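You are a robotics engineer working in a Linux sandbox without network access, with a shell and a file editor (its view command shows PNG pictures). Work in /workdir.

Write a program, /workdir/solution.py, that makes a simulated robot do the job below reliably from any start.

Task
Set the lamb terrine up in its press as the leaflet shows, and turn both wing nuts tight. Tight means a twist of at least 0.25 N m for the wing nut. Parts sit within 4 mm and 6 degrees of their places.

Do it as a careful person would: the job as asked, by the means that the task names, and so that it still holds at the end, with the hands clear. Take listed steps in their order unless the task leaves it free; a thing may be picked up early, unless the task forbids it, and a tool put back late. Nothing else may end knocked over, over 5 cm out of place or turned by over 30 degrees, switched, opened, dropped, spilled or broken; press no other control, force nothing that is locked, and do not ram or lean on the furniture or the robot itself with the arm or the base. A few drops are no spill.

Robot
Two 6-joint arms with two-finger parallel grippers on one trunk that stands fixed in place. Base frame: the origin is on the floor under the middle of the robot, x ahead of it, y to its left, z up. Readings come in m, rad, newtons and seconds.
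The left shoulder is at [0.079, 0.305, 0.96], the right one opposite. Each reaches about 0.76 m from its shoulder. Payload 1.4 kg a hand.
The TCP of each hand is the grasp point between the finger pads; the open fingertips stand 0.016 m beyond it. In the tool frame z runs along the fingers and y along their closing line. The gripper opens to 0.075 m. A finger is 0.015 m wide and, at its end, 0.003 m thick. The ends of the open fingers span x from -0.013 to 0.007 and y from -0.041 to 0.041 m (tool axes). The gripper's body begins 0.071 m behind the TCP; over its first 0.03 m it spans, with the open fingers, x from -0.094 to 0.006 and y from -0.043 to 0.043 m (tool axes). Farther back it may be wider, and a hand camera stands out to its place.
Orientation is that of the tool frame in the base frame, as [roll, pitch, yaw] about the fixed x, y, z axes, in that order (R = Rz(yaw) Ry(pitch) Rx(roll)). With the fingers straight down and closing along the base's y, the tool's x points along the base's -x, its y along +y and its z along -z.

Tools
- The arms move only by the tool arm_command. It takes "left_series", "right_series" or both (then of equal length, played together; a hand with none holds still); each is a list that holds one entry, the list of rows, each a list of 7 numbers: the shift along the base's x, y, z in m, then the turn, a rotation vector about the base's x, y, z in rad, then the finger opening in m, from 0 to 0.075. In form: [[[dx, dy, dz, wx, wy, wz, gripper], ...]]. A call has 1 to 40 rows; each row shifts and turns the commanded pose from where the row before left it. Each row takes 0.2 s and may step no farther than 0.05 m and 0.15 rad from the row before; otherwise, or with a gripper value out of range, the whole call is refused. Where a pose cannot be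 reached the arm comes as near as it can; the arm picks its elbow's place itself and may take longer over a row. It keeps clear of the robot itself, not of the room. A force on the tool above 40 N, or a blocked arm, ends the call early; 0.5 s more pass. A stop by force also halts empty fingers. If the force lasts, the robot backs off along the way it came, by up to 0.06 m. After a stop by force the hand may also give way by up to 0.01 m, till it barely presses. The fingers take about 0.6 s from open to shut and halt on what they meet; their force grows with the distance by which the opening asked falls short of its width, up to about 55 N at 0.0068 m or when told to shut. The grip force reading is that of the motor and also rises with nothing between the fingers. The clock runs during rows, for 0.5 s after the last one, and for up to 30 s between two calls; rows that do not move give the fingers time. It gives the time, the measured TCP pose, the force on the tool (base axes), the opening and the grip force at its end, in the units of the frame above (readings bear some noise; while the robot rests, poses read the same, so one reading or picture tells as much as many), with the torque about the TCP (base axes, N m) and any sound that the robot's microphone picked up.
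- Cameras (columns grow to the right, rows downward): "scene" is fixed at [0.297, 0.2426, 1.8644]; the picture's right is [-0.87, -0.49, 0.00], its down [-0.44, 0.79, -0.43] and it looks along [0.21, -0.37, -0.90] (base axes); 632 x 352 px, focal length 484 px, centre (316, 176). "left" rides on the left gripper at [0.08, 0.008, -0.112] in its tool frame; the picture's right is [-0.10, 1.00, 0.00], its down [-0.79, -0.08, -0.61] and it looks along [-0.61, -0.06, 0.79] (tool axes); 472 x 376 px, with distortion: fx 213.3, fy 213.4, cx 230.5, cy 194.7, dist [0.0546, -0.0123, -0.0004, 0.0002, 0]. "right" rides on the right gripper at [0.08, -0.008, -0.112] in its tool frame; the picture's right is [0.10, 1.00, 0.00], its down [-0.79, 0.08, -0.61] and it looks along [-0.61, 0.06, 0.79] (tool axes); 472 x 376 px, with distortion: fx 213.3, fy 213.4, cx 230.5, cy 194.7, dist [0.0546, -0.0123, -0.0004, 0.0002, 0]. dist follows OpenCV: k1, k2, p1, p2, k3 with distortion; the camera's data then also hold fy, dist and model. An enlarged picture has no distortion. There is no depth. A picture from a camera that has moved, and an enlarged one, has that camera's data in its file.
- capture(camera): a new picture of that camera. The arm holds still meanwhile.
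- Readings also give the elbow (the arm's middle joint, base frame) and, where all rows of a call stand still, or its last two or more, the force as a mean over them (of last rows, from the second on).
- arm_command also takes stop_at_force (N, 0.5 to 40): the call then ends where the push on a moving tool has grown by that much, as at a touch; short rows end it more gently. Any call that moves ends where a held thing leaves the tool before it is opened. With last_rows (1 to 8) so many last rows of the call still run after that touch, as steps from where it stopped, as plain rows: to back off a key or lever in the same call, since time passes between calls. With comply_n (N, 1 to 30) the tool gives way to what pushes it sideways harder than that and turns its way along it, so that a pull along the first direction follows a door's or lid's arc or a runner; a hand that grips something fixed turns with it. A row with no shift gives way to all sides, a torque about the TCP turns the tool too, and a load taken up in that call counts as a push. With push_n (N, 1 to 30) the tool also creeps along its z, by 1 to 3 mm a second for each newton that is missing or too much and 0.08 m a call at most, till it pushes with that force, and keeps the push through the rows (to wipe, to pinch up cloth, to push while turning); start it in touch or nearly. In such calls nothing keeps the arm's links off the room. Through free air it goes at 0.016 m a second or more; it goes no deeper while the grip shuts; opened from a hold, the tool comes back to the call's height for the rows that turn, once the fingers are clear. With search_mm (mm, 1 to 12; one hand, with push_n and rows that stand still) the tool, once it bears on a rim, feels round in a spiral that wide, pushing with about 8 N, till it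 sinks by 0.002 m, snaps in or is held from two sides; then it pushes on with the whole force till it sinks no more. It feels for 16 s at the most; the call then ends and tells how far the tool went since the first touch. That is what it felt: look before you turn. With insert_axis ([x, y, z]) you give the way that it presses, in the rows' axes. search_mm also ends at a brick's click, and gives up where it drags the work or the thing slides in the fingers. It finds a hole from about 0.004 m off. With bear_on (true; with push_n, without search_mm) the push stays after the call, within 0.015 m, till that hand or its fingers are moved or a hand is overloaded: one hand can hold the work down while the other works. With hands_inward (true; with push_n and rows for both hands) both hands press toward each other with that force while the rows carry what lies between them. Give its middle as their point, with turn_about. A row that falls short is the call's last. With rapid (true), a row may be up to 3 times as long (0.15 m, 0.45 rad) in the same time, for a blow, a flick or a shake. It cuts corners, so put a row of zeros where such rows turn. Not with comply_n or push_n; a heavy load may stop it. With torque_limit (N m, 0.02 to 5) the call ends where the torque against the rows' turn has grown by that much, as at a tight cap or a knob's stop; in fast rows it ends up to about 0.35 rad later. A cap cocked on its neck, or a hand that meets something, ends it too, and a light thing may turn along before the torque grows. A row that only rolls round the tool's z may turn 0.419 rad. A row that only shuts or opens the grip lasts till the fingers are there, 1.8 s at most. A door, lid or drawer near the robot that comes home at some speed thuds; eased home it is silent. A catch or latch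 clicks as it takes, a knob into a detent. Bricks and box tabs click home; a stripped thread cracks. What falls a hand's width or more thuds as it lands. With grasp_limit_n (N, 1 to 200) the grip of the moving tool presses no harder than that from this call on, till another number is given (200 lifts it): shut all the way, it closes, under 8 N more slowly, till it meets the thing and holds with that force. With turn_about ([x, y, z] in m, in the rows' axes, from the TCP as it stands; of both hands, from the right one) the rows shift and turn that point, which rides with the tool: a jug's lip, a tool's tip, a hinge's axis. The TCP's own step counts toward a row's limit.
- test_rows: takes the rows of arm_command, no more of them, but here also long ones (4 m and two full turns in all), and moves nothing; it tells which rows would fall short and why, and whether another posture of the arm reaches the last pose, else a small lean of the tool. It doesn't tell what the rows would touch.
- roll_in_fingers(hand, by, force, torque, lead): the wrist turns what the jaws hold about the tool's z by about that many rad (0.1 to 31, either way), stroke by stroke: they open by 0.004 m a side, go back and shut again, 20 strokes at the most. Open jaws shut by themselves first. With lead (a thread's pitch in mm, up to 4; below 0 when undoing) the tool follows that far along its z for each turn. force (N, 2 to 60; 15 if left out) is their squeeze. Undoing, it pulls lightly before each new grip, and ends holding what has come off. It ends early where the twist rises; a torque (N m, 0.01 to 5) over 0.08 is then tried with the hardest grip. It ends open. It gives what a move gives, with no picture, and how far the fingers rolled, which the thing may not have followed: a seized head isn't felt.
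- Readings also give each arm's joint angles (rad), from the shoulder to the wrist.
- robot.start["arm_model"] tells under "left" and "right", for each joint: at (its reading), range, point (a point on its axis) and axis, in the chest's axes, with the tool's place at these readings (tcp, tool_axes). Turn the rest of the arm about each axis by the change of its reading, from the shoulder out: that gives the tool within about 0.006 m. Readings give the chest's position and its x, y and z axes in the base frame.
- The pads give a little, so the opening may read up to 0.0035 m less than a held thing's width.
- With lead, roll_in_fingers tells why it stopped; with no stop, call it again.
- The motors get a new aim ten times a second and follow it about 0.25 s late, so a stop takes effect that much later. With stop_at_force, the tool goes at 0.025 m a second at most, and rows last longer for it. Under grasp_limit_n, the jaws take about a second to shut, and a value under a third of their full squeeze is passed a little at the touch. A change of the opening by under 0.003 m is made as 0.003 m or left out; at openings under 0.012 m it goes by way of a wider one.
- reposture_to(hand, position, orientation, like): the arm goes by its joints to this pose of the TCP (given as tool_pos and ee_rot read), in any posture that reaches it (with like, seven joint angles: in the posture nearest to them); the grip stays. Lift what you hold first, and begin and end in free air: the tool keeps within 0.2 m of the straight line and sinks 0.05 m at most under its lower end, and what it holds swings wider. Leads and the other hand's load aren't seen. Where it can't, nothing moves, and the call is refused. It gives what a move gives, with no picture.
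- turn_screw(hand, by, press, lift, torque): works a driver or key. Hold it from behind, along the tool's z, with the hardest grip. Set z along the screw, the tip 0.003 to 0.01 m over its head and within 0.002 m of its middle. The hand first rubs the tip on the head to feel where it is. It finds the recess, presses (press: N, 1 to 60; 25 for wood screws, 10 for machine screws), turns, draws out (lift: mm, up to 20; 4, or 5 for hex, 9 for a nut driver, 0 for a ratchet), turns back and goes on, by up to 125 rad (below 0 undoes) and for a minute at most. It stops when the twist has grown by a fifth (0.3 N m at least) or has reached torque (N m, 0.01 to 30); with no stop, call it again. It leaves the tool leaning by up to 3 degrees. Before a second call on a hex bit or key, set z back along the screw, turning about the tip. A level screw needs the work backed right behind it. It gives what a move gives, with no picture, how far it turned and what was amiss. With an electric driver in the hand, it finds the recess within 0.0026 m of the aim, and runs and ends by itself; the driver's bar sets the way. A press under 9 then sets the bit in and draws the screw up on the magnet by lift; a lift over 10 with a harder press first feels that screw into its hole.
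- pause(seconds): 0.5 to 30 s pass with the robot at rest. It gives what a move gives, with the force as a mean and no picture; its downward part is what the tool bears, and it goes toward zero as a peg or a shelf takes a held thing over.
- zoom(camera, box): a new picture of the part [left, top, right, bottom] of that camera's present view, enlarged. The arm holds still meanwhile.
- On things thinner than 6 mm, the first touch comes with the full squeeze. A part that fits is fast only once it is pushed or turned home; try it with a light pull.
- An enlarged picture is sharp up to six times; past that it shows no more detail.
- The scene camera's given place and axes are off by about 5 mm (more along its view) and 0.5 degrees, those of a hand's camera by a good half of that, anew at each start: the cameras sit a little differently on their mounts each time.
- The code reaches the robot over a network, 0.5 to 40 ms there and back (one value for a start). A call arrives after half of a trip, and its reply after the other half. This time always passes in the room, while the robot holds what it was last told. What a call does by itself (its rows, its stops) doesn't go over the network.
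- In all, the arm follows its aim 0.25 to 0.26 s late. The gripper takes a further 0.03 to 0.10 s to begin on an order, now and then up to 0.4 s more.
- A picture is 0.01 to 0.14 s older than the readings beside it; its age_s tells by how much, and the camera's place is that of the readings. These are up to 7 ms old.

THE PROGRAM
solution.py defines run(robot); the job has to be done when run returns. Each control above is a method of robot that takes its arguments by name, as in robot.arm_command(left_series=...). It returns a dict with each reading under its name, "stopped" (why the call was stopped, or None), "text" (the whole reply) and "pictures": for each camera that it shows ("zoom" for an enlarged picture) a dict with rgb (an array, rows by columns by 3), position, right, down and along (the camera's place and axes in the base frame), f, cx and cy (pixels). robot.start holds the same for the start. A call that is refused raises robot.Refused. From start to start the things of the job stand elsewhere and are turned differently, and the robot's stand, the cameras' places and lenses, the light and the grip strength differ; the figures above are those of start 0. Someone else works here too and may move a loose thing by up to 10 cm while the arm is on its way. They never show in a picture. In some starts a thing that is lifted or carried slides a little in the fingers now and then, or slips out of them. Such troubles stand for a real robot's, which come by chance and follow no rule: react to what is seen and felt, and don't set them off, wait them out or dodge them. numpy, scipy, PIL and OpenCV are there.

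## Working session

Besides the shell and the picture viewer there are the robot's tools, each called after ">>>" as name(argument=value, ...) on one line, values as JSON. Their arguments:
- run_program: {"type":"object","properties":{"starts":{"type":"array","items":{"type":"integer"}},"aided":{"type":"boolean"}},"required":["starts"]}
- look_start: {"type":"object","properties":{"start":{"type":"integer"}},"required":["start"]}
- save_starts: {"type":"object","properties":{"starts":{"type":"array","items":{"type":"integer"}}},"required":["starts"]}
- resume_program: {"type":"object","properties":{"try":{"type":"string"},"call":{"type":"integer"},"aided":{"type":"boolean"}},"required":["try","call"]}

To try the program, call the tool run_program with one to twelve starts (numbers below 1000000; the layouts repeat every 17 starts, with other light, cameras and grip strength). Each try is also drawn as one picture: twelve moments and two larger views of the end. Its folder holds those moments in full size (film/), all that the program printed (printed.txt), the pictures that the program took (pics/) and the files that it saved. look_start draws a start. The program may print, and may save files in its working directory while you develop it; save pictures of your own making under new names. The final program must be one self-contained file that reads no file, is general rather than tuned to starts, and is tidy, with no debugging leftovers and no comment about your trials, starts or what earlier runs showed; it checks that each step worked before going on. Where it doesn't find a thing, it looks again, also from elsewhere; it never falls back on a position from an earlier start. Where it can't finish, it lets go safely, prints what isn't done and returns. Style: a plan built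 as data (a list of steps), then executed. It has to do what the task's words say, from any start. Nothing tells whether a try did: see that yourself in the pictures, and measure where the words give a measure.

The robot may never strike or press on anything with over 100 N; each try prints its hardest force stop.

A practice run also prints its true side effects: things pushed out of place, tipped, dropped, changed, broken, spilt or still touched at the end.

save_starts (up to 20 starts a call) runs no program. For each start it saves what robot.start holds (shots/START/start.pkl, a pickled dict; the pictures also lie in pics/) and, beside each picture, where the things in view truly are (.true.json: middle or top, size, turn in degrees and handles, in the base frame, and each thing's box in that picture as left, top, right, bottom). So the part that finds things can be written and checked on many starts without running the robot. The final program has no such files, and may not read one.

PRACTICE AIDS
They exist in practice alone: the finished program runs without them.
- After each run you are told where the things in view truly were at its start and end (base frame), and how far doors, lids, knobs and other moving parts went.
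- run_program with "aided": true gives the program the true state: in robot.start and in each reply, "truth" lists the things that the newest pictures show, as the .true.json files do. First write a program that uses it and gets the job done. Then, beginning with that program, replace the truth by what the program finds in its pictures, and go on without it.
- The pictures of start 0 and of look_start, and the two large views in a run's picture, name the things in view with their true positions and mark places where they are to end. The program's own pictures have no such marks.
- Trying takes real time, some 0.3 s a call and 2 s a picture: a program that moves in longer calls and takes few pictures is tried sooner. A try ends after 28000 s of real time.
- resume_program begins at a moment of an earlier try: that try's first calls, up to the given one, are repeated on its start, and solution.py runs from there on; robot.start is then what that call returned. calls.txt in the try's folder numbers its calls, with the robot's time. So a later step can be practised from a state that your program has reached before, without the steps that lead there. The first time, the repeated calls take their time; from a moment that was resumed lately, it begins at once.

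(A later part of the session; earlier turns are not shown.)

```bash
cd /workdir/dev; cat d_view.py e_arm.py
```

```text
# ---------------------------------------------------------------- pictures

def camera_pose(picture):
    axes = np.array([picture["right"], picture["down"], picture["along"]]).T
    return pose(picture["position"], Rotation.from_matrix(axes).as_matrix())


def pinhole(picture):
    """The image without distortion, its focal length and its centre."""
    rgb, f = np.ascontiguousarray(picture["rgb"], np.uint8), picture["f"]
    centre = np.array([picture["cx"], picture["cy"]]) - 0.5
    if picture.get("dist") is not None:
        lens = np.array([[f, 0, centre[0]], [0, picture.get("fy", f), centre[1]], [0, 0, 1]])
        f *= 1.07
        ideal = np.array([[f, 0, centre[0]], [0, f, centre[1]], [0, 0, 1]])
        rgb = cv2.undistort(rgb, lens, np.array(picture["dist"], float), None, ideal)
    return rgb, f, centre


def mosaic(wide, tiles, scale):
    """One large image from enlarged parts of a wide picture, each brought to that picture's exposure."""
    rgb, f, centre = pinhole(wide)
    rgb, f, centre = cv2.resize(rgb, None, fx=scale, fy=scale), f * scale, (centre + 0.5) * scale - 0.5
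    for tile, tile_f, tile_centre in map(pinhole, tiles):
        ratio = f / tile_f
        warp = np.c_[np.eye(2) * ratio, centre - ratio * tile_centre]
        shown = cv2.warpAffine(np.ones(tile.shape[:2], np.uint8), warp, rgb.shape[1::-1], flags=cv2.INTER_NEAREST) > 0
        tile = cv2.warpAffine(tile, warp, rgb.shape[1::-1], borderMode=cv2.BORDER_REPLICATE)[shown]
        rgb[shown] = np.clip(tile * (rgb[shown].mean(0) / tile.mean(0)), 0, 255)
    return rgb, f, centre


class View:
    """A pinhole image, with the maps of its edges and colours."""
    DIRECTIONS = 8

    def __init__(self, rgb, f, centre, cast=0.0):
        self.rgb, self.f, self.centre, self.cast = rgb, f, centre, cast
        self.height, self.width = rgb.shape[:2]
        log = np.log(cv2.GaussianBlur(rgb.astype(np.float32), (0, 0), 0.8) + 14)
        red, green, blue = cv2.split(log)
        self.tone = cv2.merge([log.mean(2), 2.4 * (red - green), 2.0 * (blue - green)])
        self.hue = cv2.merge([red - green, blue - green]) - np.float32(cast)
        self.colours, self.responses = {}, {}

    def part(self, points, scale=1.0):
        """The part of the image round these points of the camera's frame."""
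        pixels = self.project(points[points[:, 2] > 0.02])
        left, top = np.clip(pixels.min(0) - 8, 0, [self.width - 16, self.height - 16]).astype(int)
        right, bottom = np.clip(pixels.max(0) + 8, [left + 16, top + 16], [self.width, self.height]).astype(int)
        rgb = cv2.resize(self.rgb[top:bottom, left:right], None, fx=scale, fy=scale, interpolation=cv2.INTER_AREA)
        return View(rgb, self.f * scale, (self.centre - [left, top] + 0.5) * scale - 0.5, self.cast)

    def white(self):
        """The hue of the bright, nearly grey parts of the image."""
        bright = self.tone[..., 0] > np.median(self.tone[..., 0])
        hues, white = self.hue[bright & (self.rgb.max(2) < 250)], np.zeros(2)
        for reach in (0.25, 0.15, 0.1):
            near = np.linalg.norm(hues - white, axis=1) < reach
            white = np.median(hues[near], 0) if near.sum() > 200 else white
        return white + self.cast

    def likeness(self, pixels, colour):
        """How much the pixels are of a colour (0 to 1)."""
        if colour not in self.colours:
            middle, width, glare = map(np.float32, colour)
            offset, drift = (self.hue - middle) / width, GLARE * glare / width
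            offset -= np.clip(offset @ drift / (drift @ drift), 0, 1)[..., None] * drift
            self.colours[colour] = np.pad(np.exp(-0.5 * np.sum(offset ** 2, -1) ** 2)[1:-1, 1:-1], 1)
        return self.at(self.colours[colour], pixels)

    def at(self, image, pixels, *layer):
        column = np.clip(pixels[..., 0] + 0.5, 0, self.width - 1).astype(int)
        row = np.clip(pixels[..., 1] + 0.5, 0, self.height - 1).astype(int)
        return image[(*layer, row, column)]

    def project(self, points):
        return points[..., :2] / np.maximum(points[..., 2:], 1e-3) * self.f + self.centre

    def inside(self, pixels, border=3):
        return ((pixels >= border) & (pixels <= [self.width - 1 - border, self.height - 1 - border])).all(-1)

    def response(self, level):
        """For each direction, how much there is an edge across it within about 2**level pixels."""
        if level not in self.responses:
            smooth = cv2.GaussianBlur(self.tone, (0, 0), 0.8 + 0.25 * level)
            dx, dy = (cv2.Sobel(smooth, cv2.CV_32F, *order, scale=1 / 8) for order in ((1, 0), (0, 1)))
            xx, xy, yy = ((a * b).sum(2) for a, b in ((dx, dx), (dx, dy), (dy, dy)))
            total = xx + yy + 1e-9
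            strength = total / (total + 0.02 ** 2) * (0.6 + 0.4 * total / (total + 0.08 ** 2))
            maps = []
            reach = 2 ** level
            disc = cv2.getStructuringElement(cv2.MORPH_RECT, (reach | 1, reach | 1))
            for angle in np.arange(self.DIRECTIONS) * np.pi / self.DIRECTIONS:
                c, s = np.float32(np.cos(angle)), np.float32(np.sin(angle))
                share = (c * c * xx + 2 * c * s * xy + s * s * yy) / total
                maps.append(cv2.GaussianBlur(cv2.dilate(strength * share ** 4, disc), (0, 0), 0.5 * reach))
            self.responses[level] = np.array(maps)
        return self.responses[level]

    def edge_support(self, pixels, normals, level):
        direction = np.round(np.arctan2(normals[..., 1], normals[..., 0]) / np.pi * self.DIRECTIONS).astype(int)
        return self.at(self.response(level), pixels, direction % self.DIRECTIONS)

    def nearest_edges(self, pixels, normals, spread):
        """The offset along each normal to the likeliest edge, and how clear that edge is (0 to 1)."""
        reach = int(2.5 * spread + 3)
        steps = np.arange(-reach, reach + 1)
        along = normals[:, ::-1] * [1, -1]
        profile = 0
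        for side in (-1.5, 0, 1.5):
            at = ((pixels + side * along)[:, None] + normals[:, None] * steps[:, None]).astype(np.float32)
            profile = profile + cv2.remap(self.tone, at, None, cv2.INTER_LINEAR, borderMode=cv2.BORDER_REPLICATE) / 3
        # The slope is taken on linear brightness so that blur does not draw an edge toward its dark side.
        light = np.exp(profile[..., :1])
        slope = np.linalg.norm((profile[:, 2:] - profile[:, :-2]) * (light / light.mean(1, keepdims=True))[:, 1:-1], axis=2) / 2
        before, middle, after = slope[:, :-2], slope[:, 1:-1], slope[:, 2:]
        offset = steps[2:-2] + np.clip(0.5 * (before - after) / np.minimum(before - 2 * middle + after, -1e-9), -0.5, 0.5)
        merit = np.where((middle >= before) & (middle > after), middle, 0) * np.exp(-0.5 * (offset / spread) ** 2)
        best = np.arange(len(pixels)), merit.argmax(1)
        peak = np.where(merit[best] > 0, middle[best], 0)
        return offset[best], peak ** 2 / (peak ** 2 + 0.018 ** 2)


class Contour:
    """The visible edge samples of one shape in one view."""

    def __init__(self, view, shape, place, covers, most=350):
        eye = inverse(place)[:3, 3]
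        index, local, outline = shape.edges(eye)
        points = apply(place, local)
        keep = np.flatnonzero(view.inside(view.project(points)) & (points[:, 2] > 0.02))
        sunk = 0.4 * MM + 0.4 * shape.radius[index] * (shape.kind[index] != LIMB)
        keep = keep[~shape.covers(local[keep], eye, -sunk[keep])]
        for other, other_place, grow in covers:
            if len(keep):
                back = inverse(other_place)
                keep = keep[~other.covers(apply(back, points[keep]), back[:3, 3], grow)]
        if len(keep) > most:
            keep = keep[np.linspace(0, len(keep) - 1, most).astype(int)]
        self.view, self.index, self.local = view, index[keep], local[keep]
        self.tangent = shape.tangent[self.index]
        self.weight = shape.weight[self.index] * np.where(outline[keep], 1.0, 0.6)
        self.move(place)

    def move(self, place):
        self.points = apply(place, self.local)
        self.pixels = self.view.project(self.points)
        heading = self.view.project(self.points + self.tangent @ place[:3, :3].T * 1e-4) - self.pixels
        self.normals = unit(heading[:, ::-1] * [1, -1])
        self.scale = self.view.f / np.maximum(self.points[:, 2], 0.02)

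    def gradient(self, direction):
        """How each pixel moves along the given image direction for a twist about the camera."""
        direction = np.broadcast_to(direction, self.pixels.shape)
        flat = self.points[:, :2] / self.points[:, 2:]
        pull = np.c_[direction, -np.sum(direction * flat, 1)] * self.scale[:, None]
        return np.c_[pull, np.cross(self.points, pull)]

    def support(self):
        """The share of the samples that lie on an edge of the picture."""
        if len(self.index) < 6:
            return 0.0
        tolerance = 0.8 + 0.4 * MM * np.median(self.scale)
        offset, clear = self.view.nearest_edges(self.pixels, self.normals, tolerance)
        return np.average(clear * np.exp(-0.5 * (offset / tolerance) ** 2), weights=self.weight)


def coarse_fit(view, contours, twists, random):
    """Searches the whole prior, in whitened coordinates, for the step that lays the contours on edges."""
    motion = np.concatenate([np.stack([c.gradient(d) @ t for d in np.eye(2)], 1) for c, t in zip(contours, twists)])
    pixels, normals = (np.concatenate([getattr(c, key) for c in contours]) for key in ("pixels", "normals"))
    weight = np.concatenate([c.weight * np.sqrt(60 / max(len(c.weight), 15)) for c in contours])
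    keep = random.permutation(len(pixels))[:260]
    motion, pixels, normals, weight = motion[keep], pixels[keep], normals[keep], weight[keep]
    _, gains, modes = np.linalg.svd(motion.reshape(-1, motion.shape[2]) / np.sqrt(len(keep)), full_matrices=False)
    modes = modes[:12][gains[:12] > 0.7]
    if not len(modes):
        return np.zeros(motion.shape[2])
    gains, motion = gains[:len(modes)], (motion @ modes.T).astype(np.float32)

    def merit(steps, level):
        moved = pixels + np.moveaxis(motion @ steps.T.astype(np.float32), 2, 0)
        return 70 * view.edge_support(moved, normals, level) @ weight / weight.sum() - 0.5 * np.sum(steps ** 2, 1)

    top = int(np.clip(np.log2(gains[0] / 1.5), 0, 4))
    steps = random.normal(0, 1.15, (2500, len(modes)))
    steps[0] = 0
    steps = steps[np.argsort(-merit(steps, top))[:60]]
    for level in np.repeat(np.arange(top, -1, -1), 2):
        spread = np.minimum(0.7, 0.55 * 2 ** level / gains)
        trials = steps[:, None] + random.normal(0, 1, (len(steps), 900 // len(steps), len(modes))) * spread
        trials[:, 0] = steps
        merits = merit(trials.reshape(-1, len(modes)), level).reshape(len(steps), -1)
        steps = trials[np.arange(len(steps)), merits.argmax(1)][np.argsort(-merits.max(1))[:max(6, len(steps) * 3 // 5)]]
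    return steps[0] @ modes


def edge_equations(contour, twist, spread):
    """The weighted normal equations that draw a contour onto its nearest edges."""
    noise = np.hypot(0.5, 0.25 * MM * contour.scale)
    width = max(spread, 1.2 * np.median(noise))
    offset, clear = contour.view.nearest_edges(contour.pixels, contour.normals, width)
    weight = contour.weight * clear / (1 + (offset / (0.7 * width)) ** 2) ** 2 / noise ** 2
    weight /= max(1.0, len(offset) / 40)
    rows = contour.gradient(contour.normals)
    return twist.T @ (rows.T * weight @ rows) @ twist, twist.T @ (rows.T @ (weight * offset))


def fit_edges(view, shapes, places, twists, covers, random):
    """Finds the step, in whitened coordinates, that lays the shapes on the view's edges.

    places(step) gives their poses in the camera's frame and twists their derivatives. Returns the step, its
    information matrix and the contours."""
    def trace(step):
        placed = list(zip(shapes, places(step)))
        return [Contour(view, shape, place, covers + [(*other, -0.3 * MM) for other in placed[:k] + placed[k + 1:]])
                for k, (shape, place) in enumerate(placed)]

    size = twists[0].shape[1]
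    step, information = np.zeros(size), np.eye(size)
    contours = trace(step)
    shown = [k for k, contour in enumerate(contours) if len(contour.index) >= 8]
    if not shown:
        return step, information, contours
    step = coarse_fit(view, [contours[k] for k in shown], [twists[k] for k in shown], random)
    for count, spread in enumerate((4, 3, 2, 2, 1.5, 1, 1)):
        if count in (0, 3):
            contours = trace(step)
        information, pull = np.eye(size), -step
        for contour, place, twist in zip(contours, places(step), twists):
            contour.move(place)
            if len(contour.index) >= 8:
                matrix, vector = edge_equations(contour, twist, spread)
                information, pull = information + matrix, pull + vector
        step = step + np.linalg.solve(information, pull)
    for contour, place in zip(contours, places(step)):
        contour.move(place)
    return step, information, contours


# ---------------------------------------------------------------- arms

def spins(axis, angles):
    """Rotation matrices about one coordinate axis, for an array of angles."""
    i, j = (axis + 1) % 3, (axis + 2) % 3
    out = np.zeros(np.shape(angles) + (3, 3))
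    out[..., axis, axis] = 1
    out[..., i, i] = out[..., j, j] = np.cos(angles)
    out[..., j, i] = np.sin(angles)
    out[..., i, j] = -out[..., j, i]
    return out


class Chain:
    """One arm's kinematics. Angles count from the posture with the arm ahead and the fingers straight down."""
    JOINTS = [0, 1, 3, 4, 5, 6]
    AXES = [2, 1, 1, 1, 0, 2]
    REFERENCE = np.array([0, 0, 1, 1, 1, 0]) * np.pi / 2

    def __init__(self, model, chest):
        at, limits, points, axes = (np.array(model[key])[self.JOINTS] for key in ("at", "range", "point", "axis"))
        moved, places, signs = pose(chest), [], []
        for point, axis, angle, k in zip(points, unit(axes), self.REFERENCE - at, self.AXES):
            places.append(apply(moved, point))
            signs.append(np.sign(moved[k, :3] @ axis))
            moved = moved @ pose(point, turn(axis * angle)) @ pose(-point)
        wrist = np.array([places[5][0], places[0][1], places[4][2]])
        self.limits = np.sort((limits - self.REFERENCE[:, None]) * np.array(signs)[:, None], 1)
        self.foot = places[0]
        self.links = np.diff([*places[:4], wrist, wrist, apply(moved, model["tcp"])], axis=0) * [1, 0, 1]
        self.down = np.diag([-1.0, 1.0, -1.0])
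        self.slants = np.arctan2(self.links[1:3, 0], self.links[1:3, 2])
        self.straight = self.slants[0] - self.slants[1]

    def frames(self, angles):
        """For postures, the tool's pose and each joint's place and axis."""
        angles = np.asarray(angles, float)
        rotation, place, places, axes = np.eye(3), self.foot + np.zeros(angles.shape[:-1] + (3,)), [], []
        for k, axis in enumerate(self.AXES):
            rotation = rotation @ spins(axis, angles[..., k])
            places.append(place)
            axes.append(rotation[..., axis])
            place = place + rotation @ self.links[k]
        return pose(place, rotation @ self.down), np.stack(places, -2), np.stack(axes, -2)

    def tool(self, angles):
        return self.frames(angles)[0]

    def solve(self, tools):
        """The postures for tool poses, and how far each stays from full stretch (about rad; below zero if beyond)."""
        rotation = tools[..., :3, :3] @ self.down
        wrist = tools[..., :3, 3] - rotation @ self.links[5] - self.foot
        heading = np.arctan2(wrist[..., 1], wrist[..., 0])
        local = spins(2, -heading) @ rotation
        pitch = np.arctan2(local[..., 0, 2], local[..., 2, 2])
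        side = np.arcsin(np.clip(-local[..., 1, 2], -1, 1))
        roll = np.arctan2(local[..., 1, 0], local[..., 1, 1])
        span = (spins(2, -heading) @ wrist[..., None])[..., 0] - spins(1, pitch) @ self.links[3] - self.links[0]
        upper, fore = np.linalg.norm(self.links[1:3], axis=1)
        length = np.maximum(np.linalg.norm(span, axis=-1), 1e-6)
        bend = np.arccos(np.clip((length ** 2 - upper ** 2 - fore ** 2) / (2 * upper * fore), -1, 1))
        slope = np.arctan2(span[..., 0], span[..., 2]) - np.arctan2(fore * np.sin(bend), upper + fore * np.cos(bend))
        shoulder, elbow = slope - self.slants[0], bend + self.straight
        angles = np.stack([heading, shoulder, elbow, wrap(pitch - shoulder - elbow), side, roll], -1)
        return angles, 5 * (upper + fore - length)

    def margin(self, angles):
        return np.minimum(angles - self.limits[:, 0], self.limits[:, 1] - angles).min(-1)


class Trunk:
    """The trunk, which stands a little off its reported pose. Its place takes reported poses to true ones."""

    def __init__(self, start, belief):
        self.chest, self.error = np.array(start["chest position"]), np.zeros(6)
        belief.add(self, spread_of((8, 8, 4), (1, 1, 1.5)))

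    def place(self, step=None):
        return nudged(np.eye(4), self.error + (0 if step is None else step[self.slot]), self.chest)

    def twists(self):
        return self.belief.rows(self, twist_about(self.chest))

    def correct(self, step):
        self.error = self.error + step[self.slot]


class Hand:
    """One arm: what it reads, what it was last told, and how far its readings are believed to be off.

    Its errors are, for each joint, an offset, a flex under gravity and a play, and a small wander of the tool."""
    STIFFNESS = np.array([80, 80, 80, 10, 10, 10])
    WANDER = spread_of(0.6, 0.15)

    def __init__(self, name, start, trunk, belief):
        self.name, self.side, self.trunk = name, 1 if name == "left" else -1, trunk
        self.chain = Chain(start["arm_model"][name], trunk.chest)
        self.errors, self.play, self.trim, self.load = np.zeros(24), np.zeros(6), np.zeros(6), 0.0
        self.errors[6:12] = np.array([0, 0.5, 0.3, 7, 4, 0]) * 1e-3
        belief.add(self, np.r_[np.array([30, 25, 20, 45, 30, 30, 0, 1.2, 1.2, 3.5, 5, 3, *[2.5] * 6]) * 1e-3, self.WANDER])
        self.noted = np.zeros(6)
        self.note(start)
        self.aim, self.opening, self.held = self.angles, WIDE_OPEN, None
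        self.camera = Camera(name, start["pictures"][name], belief, self)
        self.rest = pose((0.09, self.side * 0.52, 1.0), turn(UP * self.side * 1.43) @ self.chain.down)

    def note(self, reply, way=()):
        """Takes in the readings of a reply, after a move by way of these postures."""
        self.gap, self.moment = reply[self.name + "_finger_gap"], np.array(reply[self.name + "_moment"])
        self.set_reading(pose(reply[self.name + "_tool_pos"],
                              Rotation.from_euler("xyz", reply[self.name + "_ee_rot"]).as_matrix()))
        changes = np.diff([self.noted, *way, self.angles], axis=0)
        for change in changes:
            self.play = np.clip(self.play + change / 0.01, -1, 1)
        self.wander(np.exp(-0.02 - np.linalg.norm(changes, axis=1).sum() / 0.4))
        self.noted = self.angles

    def holds(self, width):
        """Whether the fingers have shut on something of this width."""
        return -0.0035 < self.gap - width < 0.002 and self.gap > EMPTY

    def set_reading(self, read):
        self.read, self.angles = read, self.chain.solve(read)[0]

    def wander(self, kept):
        """Forgets all but this share of the tool's wander."""
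        self.errors[18:] *= kept
        self.belief.redefine(self, self.belief.rows(self, np.diag(np.r_[np.ones(18), np.full(6, kept)])))
        self.belief.loosen(self.belief.rows(self, np.eye(24)[18:]).T * self.WANDER * np.sqrt(1 - kept ** 2))

    def torques(self, angles, load=None):
        """The torques of gravity at the joints: of the arm's own weight, and of its load."""
        tool, places, axes = self.chain.frames(angles)
        load = self.load if load is None else load
        joint = np.moveaxis(places, -2, 0)
        weights = [(0.9, (joint[1] + joint[2]) / 2, 1), (0.9, (joint[2] + joint[3]) / 2, 2), (0.4, joint[3], 2),
                   (0.4, joint[5], 4), (0.9, tool[..., :3, :] @ [-0.03, 0, -0.12, 1], 5), (load, tool[..., :3, 3], 5)]
        lever = np.cross(-9.81 * UP, axes)
        torques = [mass * np.sum((point[..., None, :] - places) * lever, -1) * (np.arange(6) <= last)
                   for mass, point, last in weights]
        return sum(torques[:-1]), torques[-1]

    def bias(self, angles, errors):
        return errors[:6] + errors[6:12] * sum(self.torques(angles)) + errors[12:18] * self.play

    def tool_at(self, angles, step=None):
        """Where the tool truly is at these readings."""
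        errors = self.errors if step is None else self.errors + step[self.slot]
        tool = self.trunk.place(step) @ self.chain.tool(angles + self.bias(angles, errors))
        return pose(tool[..., :3, 3] + errors[18:21], turn(errors[21:]) @ tool[..., :3, :3])

    def place(self, step=None):
        return self.tool_at(self.angles, step)

    def twists(self):
        tool, places, axes = self.chain.frames(self.angles + self.bias(self.angles, self.errors))
        joints = np.c_[np.cross(places, axes), axes].T
        return self.trunk.twists() + self.belief.rows(self, np.c_[
            joints, joints * sum(self.torques(self.angles)), joints * self.play, twist_about(tool[:3, 3])])

    def correct(self, step):
        self.errors = self.errors + step[self.slot]

    def postures(self, tools, load=0.0):
        """About the readings at which the tool truly has these poses, and how far they stay from the arm's limits."""
        true, stretch = self.chain.solve(inverse(self.trunk.place()) @ tools)
        angles = true - self.bias(self.angles, self.errors)
        margin = np.minimum(stretch, self.chain.margin(angles))
        if load > 0.15:
            aims = angles - self.torques(angles, load)[1] / self.STIFFNESS
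            margin = np.minimum(margin, 0.025 + np.minimum(self.chain.margin(aims), aims[..., 2] - self.chain.straight))
        return angles, margin

    def exact(self, tools):
        """The readings at which the tool truly has these poses."""
        angles = first = self.postures(tools)[0]
        for _ in range(3):
            angles = angles + first - self.postures(self.tool_at(angles))[0]
        return angles

    def detour(self, angles, offset):
        """The postures on a straight way by this offset, and as far toward the shoulder as it takes to reach there."""
        tool = self.chain.tool(angles)
        offsets = offset + np.arange(0, 0.3, 0.01)[:, None] * unit((self.chain.foot - tool[:3, 3]) * [1, 1, 0])
        offset = offsets[np.argmax(self.chain.solve(shifted(tool, offsets))[1] > 0.08)] * offset.any()
        postures = self.chain.solve(shifted(tool, np.linspace(ORIGIN, offset, int(np.linalg.norm(offset) / 0.012) + 2)))[0]
        return np.clip(postures, *(self.chain.limits + [0.03, -0.03]).T)

    def aims(self, postures, loads=None):
        """What the arm is to be told so that it comes to these postures in spite of its load and its friction."""
        return postures - self.torques(postures, loads)[1] / self.STIFFNESS + self.trim

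    def told(self):
        """The posture that the present aim stands for."""
        posture = self.angles
        for _ in range(4):
            posture = posture + self.aim - self.aims(posture)
        return posture

    def rows(self, aims, openings):
        """The rows from the present aim through these aims."""
        tools = self.chain.tool(np.vstack([self.aim, aims]))
        return np.c_[[difference(b, a) for a, b in zip(tools, tools[1:])], np.broadcast_to(openings, len(aims))]

    def arm_shape(self):
        """The forearm and the upper arm, roughly, in the base frame."""
        shape, joints = Shape(1), self.chain.frames(self.angles)[1]
        for ends in (joints[1:3], joints[2:4]):
            shape.solid([end + 0.06 * sign * axis for end in ends for sign in (1, -1) for axis in np.eye(3)])
        return shape.finish(0.03)


def line(a, b, step, step_turn=0.1):
    """Poses from a, which is left out, straight to b."""
    change = difference(b, a)
    count = int(max(np.linalg.norm(change[:3]) / step, np.linalg.norm(change[3:]) / step_turn)) + 1
    return np.array([nudged(a, change * (k + 1) / count) for k in range(count)])
```

```bash
cd /workdir/dev; cat f_belief.py g_find.py
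```

```text
# ---------------------------------------------------------------- what the robot believes

class Belief:
    """One Gaussian estimate over the cameras' mounts, the arms' errors and the poses of all things.

    A member has a slot in the state. Its place(step) is its pose after a step of the state, its twists() the
    derivative of that pose, and its correct(step) takes the step for good."""

    def __init__(self):
        self.covariance = np.zeros((0, 0))
        self.members = []
        self.random = np.random.default_rng(0)

    def add(self, member, spread):
        member.belief, member.slot = self, slice(len(self.covariance), len(self.covariance) + len(spread))
        self.covariance = block_diag(self.covariance, np.diag(np.square(spread)))
        self.members.append(member)

    def rows(self, member, block):
        out = np.zeros((len(block), len(self.covariance)))
        out[:, member.slot] = block
        return out

    def correct(self, step):
        for member in self.members:
            member.correct(step)

    def loosen(self, columns):
        """Adds noise; each column is one independent cause of it."""
        self.covariance += columns @ columns.T

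    def redefine(self, member, rows):
        """The member's error becomes these rows times the state's error."""
        change = np.eye(len(self.covariance))
        change[member.slot] = rows
        self.covariance = change @ self.covariance @ change.T

    def tie(self, rows, misses, spread):
        """Takes in that the rows times the state's error are these misses, unless that is too unlikely."""
        weights = np.linalg.inv(rows @ self.covariance @ rows.T + np.diag(np.square(spread)))
        if misses @ weights @ misses < 20:
            gain = self.covariance @ rows.T @ weights
            self.covariance -= gain @ rows @ self.covariance
            self.correct(gain @ misses)

    def doubt(self, thing, eye):
        """The standard deviation of a thing's place as an eye sees it, in its worst direction."""
        rows = np.linalg.solve(twist_about(thing.centre()), thing.twists() - eye.twists())[:3]
        return np.sqrt(np.linalg.eigvalsh(rows @ self.covariance @ rows.T)[-1])

    def observe(self, view, eye, things, covers, wanted=()):
        """Fits the things to a view, leaving out those that it doesn't bear out. Returns each one's support."""
        size = len(self.covariance)
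        root = np.linalg.cholesky((self.covariance + self.covariance.T) / 2 + 1e-14 * np.eye(size))
        back = inverse(eye.place())
        things, supports = list(things), {}
        while things:
            # Each thing may also seem a little off in this view alone, as no model of a shape is exact.
            slack = [spread_of(0.15, 0.012 / thing.shape.size) for thing in things]
            twists = []
            for k, thing in enumerate(things):
                own = np.zeros((6, 6 * len(things)))
                own[:, 6 * k:6 * k + 6] = twist_about(thing.centre()) * slack[k]
                twists.append(twist_about(back[:3, 3], back[:3, :3]) @ np.c_[(thing.twists() - eye.twists()) @ root, own])

            def places(whitened):
                step, own_steps = root @ whitened[:size], whitened[size:].reshape(-1, 6) * slack
                camera = inverse(eye.place(step))
                return [camera @ nudged(t.place(step), own, t.centre(step)) for t, own in zip(things, own_steps)]

            whitened, information, contours = fit_edges(view, [t.shape for t in things], places, twists, covers, self.random)
            seen = {thing: thing.support(contour, place) for thing, contour, place in zip(things, contours, places(whitened))
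                    if len(contour.index) >= 8}
            supports.update(seen)
            doubtful = [thing for thing in seen if seen[thing] < SUPPORTED]
            if not doubtful:
                self.covariance = root @ np.linalg.inv(information)[:size, :size] @ root.T
                self.correct(root @ whitened[:size])
                break
            doubtful = [thing for thing in doubtful if thing not in wanted] or doubtful
            things = [thing for thing in seen if thing not in doubtful]
        return supports


SUPPORTED = 0.3


class Thing:
    """A thing of the job. Its pose is kept in the base frame, or in the tool frame of the hand that holds it."""

    def __init__(self, name, kind, belief):
        self.name, self.kind, self.shape = name, kind, kind.shape
        self.pose = self.hand = self.grasp = self.seat = None
        # How well it showed when it was found; 1 once a hand's camera has borne it out.
        self.merit = 0.0
        belief.add(self, np.zeros(6))

    def own_pose(self, step):
        return self.pose if step is None else nudged(self.pose, step[self.slot], apply(self.pose, self.shape.middle))

    def place(self, step=None):
        return self.hand.place(step) @ self.own_pose(step) if self.hand else self.own_pose(step)

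    def centre(self, step=None):
        return apply(self.place(step), self.shape.middle)

    def own_twists(self):
        return twist_about(self.centre(), self.hand.place()[:3, :3] if self.hand else np.eye(3))

    def twists(self):
        return self.belief.rows(self, self.own_twists()) + (self.hand.twists() if self.hand else 0)

    def correct(self, step):
        if self.pose is not None:
            self.pose = self.own_pose(step)

    def loosen(self, spread, about=None):
        """Allows for a chance move: a shift, and a turn about the thing's middle or another of its points."""
        lever = ORIGIN if about is None else self.pose[:3, :3] @ (about - self.shape.middle)
        self.belief.loosen(self.belief.rows(self, (twist_about(lever) * spread).T).T)

    def set(self, place, spread, eye=None):
        """Forgets where the thing was: it is at this place, as seen by this eye."""
        self.hand, self.pose = None, place
        self.belief.redefine(self, np.linalg.solve(self.own_twists(), eye.twists()) if eye else 0)
        self.loosen(spread)

    def grip(self, hand, grasp):
        """The fingers have shut on the thing, and brought it midway between them and square to their pads."""
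        own = inverse(hand.place()) @ self.place()
        pinch, closing = apply(own, grasp.point), own[:3, :3] @ grasp.tool[:3, 1]
        self.pose = nudged(own, np.r_[-pinch * Y_AXIS, turn_vector(align(closing, Y_AXIS))], pinch)
        self.hand, self.grasp, hand.held = hand, grasp, self
        self.belief.redefine(self, 0)
        self.loosen(spread_of((1.5, 0.3, 1.5), 4 if self.kind.small else (2, 3, 1)), grasp.point)

    def hold(self):
        """The grasp as it is now."""
        return Grasp(inverse(self.pose), self.grasp.point, self.grasp.width, self.grasp.opening, 0.0)

    def hand_over(self, hand):
        """From now on the thing moves with this hand, or with none."""
        place, twists = self.place(), self.twists()
        self.hand, self.pose = hand, inverse(hand.place()) @ place if hand else place
        self.belief.redefine(self, np.linalg.solve(self.own_twists(), twists - (hand.twists() if hand else 0)))

    def support(self, contour, place):
        return self.kind.support(contour, place)


class Fingers:
    """A hand's own fingers, as something for its camera to see."""

    def __init__(self, hand):
        self.shape, self.place, self.twists = gripper_shape(round(hand.gap / MM, 1), False), hand.place, hand.twists

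    def centre(self, step=None):
        return self.place(step)[:3, 3]

    def support(self, contour, place):
        return contour.support()


class Camera:
    """A camera that is fixed in the room or rides on a hand, some way off its reported pose."""

    def __init__(self, name, picture, belief, hand=None):
        self.name, self.hand = name, hand
        self.lens = picture
        self.pose = self.mount = inverse(hand.read) @ camera_pose(picture) if hand else camera_pose(picture)
        self.cast = np.zeros(2)
        belief.add(self, spread_of(2.5, 0.35) if hand else spread_of(7, 0.5))

    def place(self, step=None):
        own = self.pose if step is None else nudged(self.pose, step[self.slot])
        return self.hand.place(step) @ own if self.hand else own

    def twists(self):
        axes = self.hand.place()[:3, :3] if self.hand else np.eye(3)
        return self.belief.rows(self, twist_about(self.place()[:3, 3], axes)) + (self.hand.twists() if self.hand else 0)

    def correct(self, step):
        self.pose = nudged(self.pose, step[self.slot])

    def pixels(self, points):
        """Where the points lie in this camera's plain picture."""
        points = apply(inverse(self.place()), points)
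        flat = np.clip(points[:, :2] / np.maximum(points[:, 2:], 0.02), -1.5, 1.5)
        first, second = (0, 0) if self.lens.get("dist") is None else self.lens["dist"][:2]
        square = np.sum(flat ** 2, 1, keepdims=True)
        return flat * (1 + first * square + second * square ** 2) * self.lens["f"] + [self.lens["cx"], self.lens["cy"]]

    def box(self, points):
        """The box to enlarge so as to show these points."""
        size = np.array(self.lens["rgb"].shape[1::-1])
        pixels = np.clip(self.pixels(points), 0, size)
        half = size / 2 * np.clip(np.max(np.ptp(pixels, axis=0) / size), 1 / 6, 1)
        middle = np.clip((pixels.min(0) + pixels.max(0)) / 2, half, size - half)
        return [int(round(edge)) for edge in np.r_[middle - half, middle + half]]


# ---------------------------------------------------------------- finding things

def ground(solids, points):
    """The height of the table, or of what lies on it, at these points."""
    return np.max([np.full(len(points), TABLE)] + [shape.top(place, points) for shape, place in solids], axis=0)


def lowered(shape, place, solids):
    """The place moved up or down until the shape rests on the solids."""
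    points = apply(place, shape.skin)
    return shifted(place, UP * np.max(ground(solids, points) - points[:, 2]))


def steadiness(shape, place, solids):
    """How far the shape's middle lies inside the points on which it rests."""
    points = apply(place, shape.skin)
    feet = points[points[:, 2] - ground(solids, points) < 0.8 * MM, :2]
    if len(feet) < 3:
        return -1.0
    return cv2.pointPolygonTest(cv2.convexHull(np.float32(feet / MM)), apply(place, shape.middle)[:2] / MM, True) * MM


def lies(kind, rests, step, yaws=None):
    """The ways in which a thing may lie, each with its middle over the origin and its foot at height zero."""
    for rest in rests:
        upright = rest[2, 2] > 0.99
        period = 2 * np.pi / len(kind.symmetries[kind.symmetries[:, 2, 2] > 0]) if upright else 2 * np.pi
        for yaw in np.arange(0, period, step) if yaws is None else yaws:
            posture = turned(UP * yaw) @ rest
            middle, foot = apply(posture, kind.shape.middle), apply(posture, kind.shape.hull)[:, 2].min()
            yield shifted(posture, [-middle[0], -middle[1], -foot])


def guesses(kind, view, camera, area, solids, yaws, count):
    """The likeliest places of a thing in a view, from its colour and a coarse match of its edges."""
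    step = 0.003 if kind.small else 0.007
    (left, near), (right, far) = area
    spots = np.stack(np.meshgrid(np.arange(left, right, step), np.arange(near, far, step), 0.0), -1).reshape(-1, 3)
    spots[:, 2] = ground(solids, spots)
    back = inverse(camera)
    middle = apply(back, spots.mean(0))
    scale = min(1.0, 3.0 / step * np.linalg.norm(middle) / view.f)
    view = view.part(apply(back, np.r_[spots[::37], spots[::37] + UP * 0.07]), scale)
    seen = apply(back, spots).astype(np.float32)
    paint = kind.paint[:: max(1, len(kind.paint) // 6) | 1]
    found = []
    for posture in lies(kind, kind.rests, min(0.26, 0.02 / kind.shape.size), yaws):
        def pixels(points, index):
            return view.project(seen[index, None] + (apply(posture, points) @ back[:3, :3].T).astype(np.float32))

        index = np.flatnonzero(view.likeness(pixels(paint, slice(None)), kind.colour).mean(1) > 0.3)
        if not len(index):
            continue
        eye = apply(inverse(shifted(posture, np.median(spots[index], 0))), camera[:3, 3])
        samples, points, outline = kind.shape.edges(eye)
        keep = np.flatnonzero(~kind.shape.covers(points, eye, -0.0015))
        keep = keep[np.linspace(0, len(keep) - 1, 70).astype(int)]
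        at = pixels(points[keep], index)
        normals = (pixels(points[keep] + kind.shape.tangent[samples[keep]] * MM, index) - at)[..., ::-1] * [1, -1]
        weight = kind.shape.weight[samples[keep]] * np.where(outline[keep], 1.0, 0.6)
        score = view.edge_support(at, normals, 1) @ weight / weight.sum()
        score *= 0.3 + view.likeness(pixels(kind.paint, index), kind.colour).mean(1)
        for _ in range(count):
            best = score.argmax()
            found.append((score[best], shifted(posture, spots[index[best]])))
            score[np.linalg.norm(spots[index] - spots[index[best]], axis=1) < 0.25 * kind.shape.size] = 0
    found.sort(key=lambda guess: -guess[0])
    kept = []
    for score, place in found:
        if len(kept) < count and score > 0.55 * found[0][0] and all(apart(kind, place, other) > 1.6 * step for other in kept):
            kept.append(place)
    return kept


def apart(kind, a, b):
    """How far a thing's corners lie apart at two places, given its symmetry."""
    return np.linalg.norm(apply(a @ kind.symmetries, kind.shape.hull) - apply(b, kind.shape.hull), axis=2).mean(1).min()


def refine(kind, view, camera, place, spread, solids, random):
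    """The place drawn onto the view's edges, and its support there."""
    back, centre = inverse(camera), apply(place, kind.shape.middle)
    view = view.part(apply(back, centre + (apply(place, kind.shape.hull) - centre) * (1.2 + 0.03 / kind.shape.size)))
    twists = twist_about(apply(back, centre), back[:3, :3]) * spread
    covers = [(shape, back @ other, -0.001) for shape, other in solids if shape.high[2] > 0.027]
    step, _, (contour,) = fit_edges(view, [kind.shape], lambda z: [back @ nudged(place, z * spread, centre)], [twists],
                                    covers, random)
    place = nudged(place, step * spread, centre)
    return place, kind.support(contour, back @ place) * min(1.0, len(contour.index) / 40) - 0.004 * step @ step


def find(kind, view, camera, area, floors, solids, taken, random, yaws=None):
    """The best place of a thing of this kind in the area, away from the places that are taken, and its support."""
    best = None, 0.0
    spread = spread_of((3, 3, 1.5), 12) if kind.small else spread_of((5, 5, 2), (2.5, 2.5, 3))
    for place in guesses(kind, view, camera, area, floors, yaws, (10 if kind.small else 5) * (1 + len(taken))):
        centre = apply(place, kind.shape.middle)
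        if all(np.linalg.norm((centre - apply(other, kind.shape.middle))[:2]) > min(0.2, 0.33 * kind.shape.size)
               for other in taken):
            best = max(best, refine(kind, view, camera, place, spread, solids, random), key=lambda fit: fit[1])
    return best
```

```bash
cd /workdir/dev; cat h_bench.py
```

```text
# ---------------------------------------------------------------- seeing and moving

class Trouble(Exception):
    """A step did not go as planned."""


WORK_AREA = (0.2, -0.47), (0.8, 0.42)
STOCK = ("mould board", "parts board", "base", "mould", "pan", "plate", "beam", "spring", "spring", "nut", "nut",
         "washer", "washer")
VIEWPOINTS = (0.27, 0.17, -0.3), (0.33, 0.36, -0.7), (0.33, 0.03, -0.3)
DETOURS = np.array([(x, y, z) for z in (0, 0.03, 0.07, 0.12, 0.18) for x, y in ((0, 0), (-0.1, 0), (-0.07, 0.07), (-0.07, -0.07))])
STAR = np.r_[np.eye(3), -np.eye(3)]
FOUND, SEEN = 0.6, 0.45

TABLE_TOP = blocks_shape(((0.15, -0.8, TABLE - 0.05), (1.1, 0.8, TABLE)))
PLATFORM = blocks_shape(((-0.2, -0.36, 0.5), (0.15, 0.36, 0.88)))
POSTS = blocks_shape(*[((x - 0.004, -0.004, 0.03), (x + 0.004, 0.004, POST_TOP)) for x in (POST, -POST)])
FITTINGS = add_fittings(Shape(1)).finish()
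# Other people's things stand beside the boards and behind them; these blocks are in the boards' frames.
LEFT_OF_BOARDS = blocks_shape(((-0.14, 0.165, 0), (0.06, 0.5, 0.07)), ((0.06, 0.15, 0), (0.18, 0.5, 0.135)))
RIGHT_OF_BOARDS = blocks_shape(((-0.12, -0.45, 0), (0.2, -0.157, 0.036)), ((-0.1, -0.45, 0), (0.2, -0.2, 0.07)))
BEHIND_BOARDS = blocks_shape(((0.33, -0.5, 0), (0.5, 0.8, 0.25)))


def area_round(point, half):
    return point[:2] - half, point[:2] + half


class Bench:
    """The robot at its table: its hands and cameras, the things of the job, and the ways to look and to move."""

    def __init__(self, robot):
        self.robot, self.belief = robot, Belief()
        trunk = Trunk(robot.start, self.belief)
        self.hands = [Hand(name, robot.start, trunk, self.belief) for name in ("left", "right")]
        self.scene = Camera("scene", robot.start["pictures"]["scene"], self.belief)
        kinds = make_kinds()
        self.things = [Thing(name, kinds[name], self.belief) for name in STOCK]
        self.boards, self.base = self.things[:2], self.things[2]
        self.unchecked, self.phantoms = list(self.hands), []

    def named(self, name):
        return [thing for thing in self.things if thing.name == name]

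    def known(self):
        return [thing for thing in self.things if thing.pose is not None]

    def seated(self):
        return [thing for thing in self.things if thing.seat]

    def solids(self, without=()):
        return [(thing.shape, thing.place()) for thing in self.known() if thing not in without and not thing.hand]

    def floors(self):
        """What loose things may lie on."""
        return [(thing.shape, thing.place()) for thing in self.known()
                if thing in self.boards or thing is self.base or thing.seat and not thing.kind.small]

    def surroundings(self):
        zones = [(PLATFORM, np.eye(4))]
        for shape, board in zip((LEFT_OF_BOARDS, RIGHT_OF_BOARDS, BEHIND_BOARDS), self.boards + self.boards[1:]):
            if board.pose is not None:
                zones.append((shape, flat_pose(*board.pose[:2, 3], TABLE, 0)))
        return zones

    def obstacles(self, without=()):
        return self.solids(without) + self.surroundings() + [(TABLE_TOP, np.eye(4))]

    # ---- moving

    def send(self, series, loads=None, **options):
        """Plays {hand: (postures, openings)}. Returns why the move was stopped, if it was."""
        aims = {hand: hand.aims(np.array(postures), loads) for hand, (postures, _) in series.items()}
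        rows = {hand: hand.rows(aims[hand], openings) for hand, (_, openings) in series.items()}
        for first in range(0, max(map(len, rows.values())), 40):
            reply = self.robot.arm_command(
                **{hand.name + "_series": [rows[hand][first:first + 40].tolist()] for hand in series}, **options)
            if reply["stopped"]:
                break
        for hand, (postures, _) in series.items():
            hand.note(reply, postures[:-4] if len(postures) > 9 and not reply["stopped"] else ())
            hand.aim, hand.opening = hand.angles if reply["stopped"] else aims[hand][-1], rows[hand][-1, 6]
        return reply["stopped"]

    def follow(self, ways, speed=0.03):
        """Moves {hand: postures} through these postures, with this mean step for a row and a gentle start and end."""
        paths = {hand: np.vstack([hand.told(), way]) for hand, way in ways.items()}
        lengths = 1e-6
        for hand, path in paths.items():
            tools = hand.chain.tool(path)
            steps = np.array([difference(b, a) for a, b in zip(tools, tools[1:])])
            lengths = np.maximum(lengths, np.max([np.linalg.norm(steps[:, :3], axis=1) / speed,
                                                  np.linalg.norm(steps[:, 3:], axis=1) / min(0.085, 5 * speed),
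                                                  np.abs(np.diff(path, axis=0)).max(1) / 0.1], axis=0))
        marks = np.r_[0, np.cumsum(lengths)]
        times = np.linspace(0, 1, int(marks[-1]) + 2)[1:]
        times = np.r_[times - np.sin(2 * np.pi * times) / (4 * np.pi), 1] * marks[-1]
        stopped = self.send({hand: (np.transpose([np.interp(times, marks, joint) for joint in path.T]), hand.opening)
                             for hand, path in paths.items()})
        if stopped:
            raise Trouble(f"a move was stopped: {stopped}")

    def slide(self, goals, speed=0.012):
        """Moves the hands in {hand: tool} straight to their goals."""
        count = max(len(line(hand.place(), tool, 0.01)) for hand, tool in goals.items())
        starts = {hand: hand.tool_at(hand.told()) for hand in goals}
        self.follow({hand: hand.exact(np.array([nudged(start, difference(goals[hand], start) * share)
                                                for share in np.arange(1, count + 1) / count]))
                     for hand, start in starts.items()}, speed)

    def settle(self, goals, tolerance=0.6 * MM, tries=4):
        """Trims the aims until the hands in {hand: tool} are at their goals."""
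        for _ in range(tries):
            if all(np.linalg.norm(difference(tool, hand.place()) * [1, 1, 0.6, 0.06, 0.06, 0.06]) < tolerance
                   for hand, tool in goals.items()):
                break
            for hand, tool in goals.items():
                hand.trim = np.clip(hand.aim + 0.8 * (hand.exact(tool) - hand.angles) - hand.aims(hand.exact(tool))
                                    + hand.trim, -0.07, 0.07)
            self.follow({hand: [hand.exact(tool)] for hand, tool in goals.items()}, 0.01)

    def bear(self, hands, load):
        """Lets hands that stand still bear this load (kg), or press down if it is below zero."""
        for hand in hands:
            hand.load = load
            hand.trim = np.zeros(6)
        self.follow({hand: [hand.angles] for hand in hands}, 0.008)

    def set_fingers(self, openings):
        self.send({hand: ([hand.told()] * 2, opening) for hand, opening in openings.items()})

    def room(self, hand, tools, obstacles, within):
        """How far the hand and what it holds stay from the obstacles at these poses."""
        gap = clearance(gripper_shape(round(max(hand.gap, hand.opening) / MM)), tools, obstacles, within)
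        if hand.held:
            gap = np.minimum(gap, clearance(hand.held.shape, tools @ hand.held.pose, obstacles, within))
        return gap

    def travel(self, hand, tool, margin=0.025):
        """Moves the tool to a pose by the shortest way that keeps clear of everything."""
        other = self.other(hand)
        obstacles = self.obstacles() + [(gripper_shape(75), other.place()), (other.arm_shape(), np.eye(4))]
        ends = np.array([hand.angles, hand.exact(tool)])
        end_tools = hand.tool_at(ends)
        end_room = self.room(hand, end_tools, obstacles, margin)

        def lack(way):
            """The share of the wanted room that is missing on a way, squared."""
            tools = hand.tool_at(way)
            away = np.linalg.norm(tools[:, None, :3, 3] - end_tools[:, :3, 3], axis=2)
            wanted = np.clip((end_room - 0.002 + 0.1 * away).min(1), 0.002, margin)
            return np.max(np.maximum(0, 1 - self.room(hand, tools, obstacles, margin) / wanted)) ** 2

        firsts, lasts = ([hand.detour(end, offset) for offset in DETOURS] for end in ends)
        bounds = np.add.outer(*[[lack(way) + 0.2 * np.linalg.norm(offset) for way, offset in zip(ways, DETOURS)]
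                                for ways in (firsts, lasts)])
        best, least = None, 0.7
        for a, b in sorted(np.ndindex(bounds.shape), key=bounds.__getitem__)[:120]:
            if bounds[a, b] < least:
                middle = np.linspace(firsts[a][-1], lasts[b][-1], int(np.abs(lasts[b][-1] - firsts[a][-1]).max() / 0.03) + 2)
                price = bounds[a, b] + lack(middle)
                if price < least:
                    best, least = np.vstack([firsts[a], middle, lasts[b][::-1]]), price - 0.01
        if best is None:
            raise Trouble("there is no clear way for the hand")
        hand.trim = np.zeros(6)
        self.follow({hand: best})

    def other(self, hand):
        return self.hands[hand is self.hands[0]]

    def retire(self, hand):
        if np.linalg.norm(difference(hand.rest, hand.read)[:3]) > 0.08:
            self.travel(hand, hand.rest)

    # ---- looking

    def picture(self, camera, box=None):
        reply = self.robot.zoom(camera=camera.name, box=box) if box else self.robot.capture(camera=camera.name)
        picture = reply["pictures"]["zoom" if box else camera.name]
        if camera.hand:
            camera.hand.set_reading(camera_pose(picture) @ inverse(camera.mount))
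        return picture

    def observe(self, view, camera, wanted=()):
        """Takes in what a view shows of all known things. Returns the support of those that should show."""
        back, shown = inverse(camera.place()), [thing for thing in wanted if thing not in self.things]
        for thing in self.known():
            points = apply(back @ thing.place(), thing.shape.skin)
            if view.inside(view.project(points[points[:, 2] > 0.02]), -10).any():
                shown.append(thing)
        covers = []
        for hand in self.hands:
            own = hand is camera.hand
            if not own or not any(isinstance(thing, Fingers) for thing in wanted):
                covers.append((gripper_shape(round(hand.gap / MM), not own), back @ hand.place(), MM if own else 0.008))
            if not own:
                covers.append((hand.arm_shape(), back, 0.01))
        supports = self.belief.observe(view, camera, shown, covers, wanted)
        for thing, support in supports.items():
            if camera.hand and support >= FOUND:
                thing.merit = 1.0
        return supports

    def enlarge(self, camera, points, margin):
        box = camera.box((points[:, None] + margin * STAR).reshape(-1, 3))
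        return View(*pinhole(self.picture(camera, box)), camera.cast)

    def look(self, camera, thing, focus=None):
        """Enlarges the thing, or these points. Returns the thing's support."""
        points = apply(thing.place(), thing.shape.hull) if focus is None else focus
        view = self.enlarge(camera, points, 0.006 + 2.5 * self.belief.doubt(thing, camera))
        return self.observe(view, camera, [thing]).get(thing, 0.0)

    def panorama(self, camera, grid):
        """A sharp view of the work area, put together from enlarged pictures."""
        wide = self.picture(camera)
        camera.cast = View(*pinhole(wide)).white()
        cell = np.array(wide["rgb"].shape[1::-1]) // grid
        points = np.stack(np.meshgrid(*np.linspace(*WORK_AREA, 30).T, [TABLE, TABLE + 0.07]), -1).reshape(-1, 3)
        cells = [corner for corner in np.unique(camera.pixels(points) // cell, axis=0) if 0 <= min(corner) <= max(corner) < grid]
        tiles = [self.picture(camera, [int(edge) for edge in np.r_[corner * cell, (corner + 1) * cell]]) for corner in cells]
        return View(*mosaic(wide, tiles, grid), camera.cast)

    def lay(self, thing):
        """Takes in that a loose thing rests on what is under it, and level if it can."""
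        place, shape = thing.place(), thing.shape
        floors = [] if thing in self.boards else [floor for floor in self.floors() if floor[0] is not shape]
        axis = place[:3, 2] * np.sign(place[2, 2] + 1e-9)
        level = lowered(shape, nudged(place, np.r_[ORIGIN, turn_vector(align(axis, UP))], thing.centre()), floors)
        rows = self.belief.rows(thing, np.eye(6))
        if axis[2] > np.cos((20 if thing.kind.small else 8) * DEG) and steadiness(shape, level, floors) > 1.5 * MM:
            misses = np.r_[apply(level, shape.middle) - thing.centre(), difference(level, place)[3:]]
            self.belief.tie(rows[2:5], misses[2:5], spread_of(0.3, 0.02 / shape.size)[2:5])
        elif thing.kind.small:
            drops = [lowered(shape, shifted(place, 0.003 * way), floors)[2, 3] - place[2, 3] for way in STAR[[0, 1, 3, 4]]]
            if np.ptp(drops) < 1.5 * MM or not min(drops) < 0 < max(drops):
                self.belief.tie(rows[2:3], np.array([min(drops, key=abs)]), [0.7 * MM])

    def seek(self, thing, view, camera, area, least=FOUND):
        """Searches a view for a thing. If it shows with at least this support, the thing is taken to be there."""
        board = thing in self.boards
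        twins = [other.place() for other in (self.boards if board else self.named(thing.name))
                 if other is not thing and other.pose is not None]
        twins += [place for name, place in self.phantoms if name == thing.name and not camera.hand]
        floors = [] if board else [floor for floor in self.floors() if floor[0] is not thing.shape]
        place, support = find(thing.kind, view, camera.place(), area, floors, self.solids([thing]), twins,
                              self.belief.random, np.arange(-4, 5) * 0.05 if board else None)
        if support >= least:
            thing.merit = support
            thing.set(place, spread_of(2, 8) if thing.kind.small else spread_of(2, 1.5), camera)
            # A camera tells little about distance: the thing may lie anywhere along its ray.
            self.belief.loosen(self.belief.rows(thing, np.eye(6))[:3].T @ unit(thing.centre() - camera.place()[:3, 3])[:, None] * 0.006)
            self.lay(thing)
        return support >= least

    def seek_boards(self, view, camera):
        """The boards look alike; the mould board is the left one."""
        if all([board.pose is not None or self.seek(board, view, camera, WORK_AREA) for board in self.boards]):
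            middles = [board.centre() for board in self.boards]
            if middles[0][1] < middles[1][1]:
                self.boards[0].pose = self.boards[1].pose = None
                for board, middle in zip(self.boards, middles[::-1]):
                    self.seek(board, view, camera, area_round(middle, 0.05), SEEN)

    def search(self, camera, grid):
        """Looks for the missing things, and for those that the picture doesn't bear out."""
        view = self.panorama(camera, grid)
        supports = self.observe(view, camera)
        if any(board.pose is None for board in self.boards):
            self.seek_boards(view, camera)
        for thing in self.things[2:]:
            support = supports.get(thing, thing.merit)
            if thing.pose is None:
                self.seek(thing, view, camera, WORK_AREA)
            elif (support < FOUND or thing.merit < 0.8) and not (thing.seat or thing is self.base and self.seated()):
                if not self.seek(thing, view, camera, WORK_AREA, max(FOUND, support + 0.08)) and support < SUPPORTED:
                    thing.pose = None
        self.observe(view, camera)

    def calibrate(self, hand):
        """Finds how the hand's camera sits, from its own fingers and from the things that are known."""
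        for opening in (0.03, WIDE_OPEN):
            self.set_fingers({hand: opening})
            fingers = Fingers(hand)
            self.look(hand.camera, fingers, apply(hand.place(), fingers.shape.point))

    def survey(self):
        """Looks over the table, from more and more places, until every thing is found."""
        for hand in self.hands:
            self.retire(hand)
        self.search(self.scene, 4)
        for (x, y, yaw), hand in itertools.product(VIEWPOINTS, self.hands):
            if len(self.known()) < len(self.things) or hand in self.unchecked:
                self.travel(hand, pose((x, hand.side * y, 1.0), turn(UP * hand.side * yaw) @ hand.chain.down))
                wide = View(*pinhole(self.picture(hand.camera)))
                self.observe(wide, hand.camera)
                if hand in self.unchecked:
                    hand.camera.cast = wide.white()
                    self.calibrate(hand)
                    self.unchecked.remove(hand)
                self.search(hand.camera, 3)
                self.retire(hand)
        missing = [thing.name for thing in self.things if thing.pose is None]
        if missing:
            raise Trouble("not found: " + ", ".join(missing))
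```

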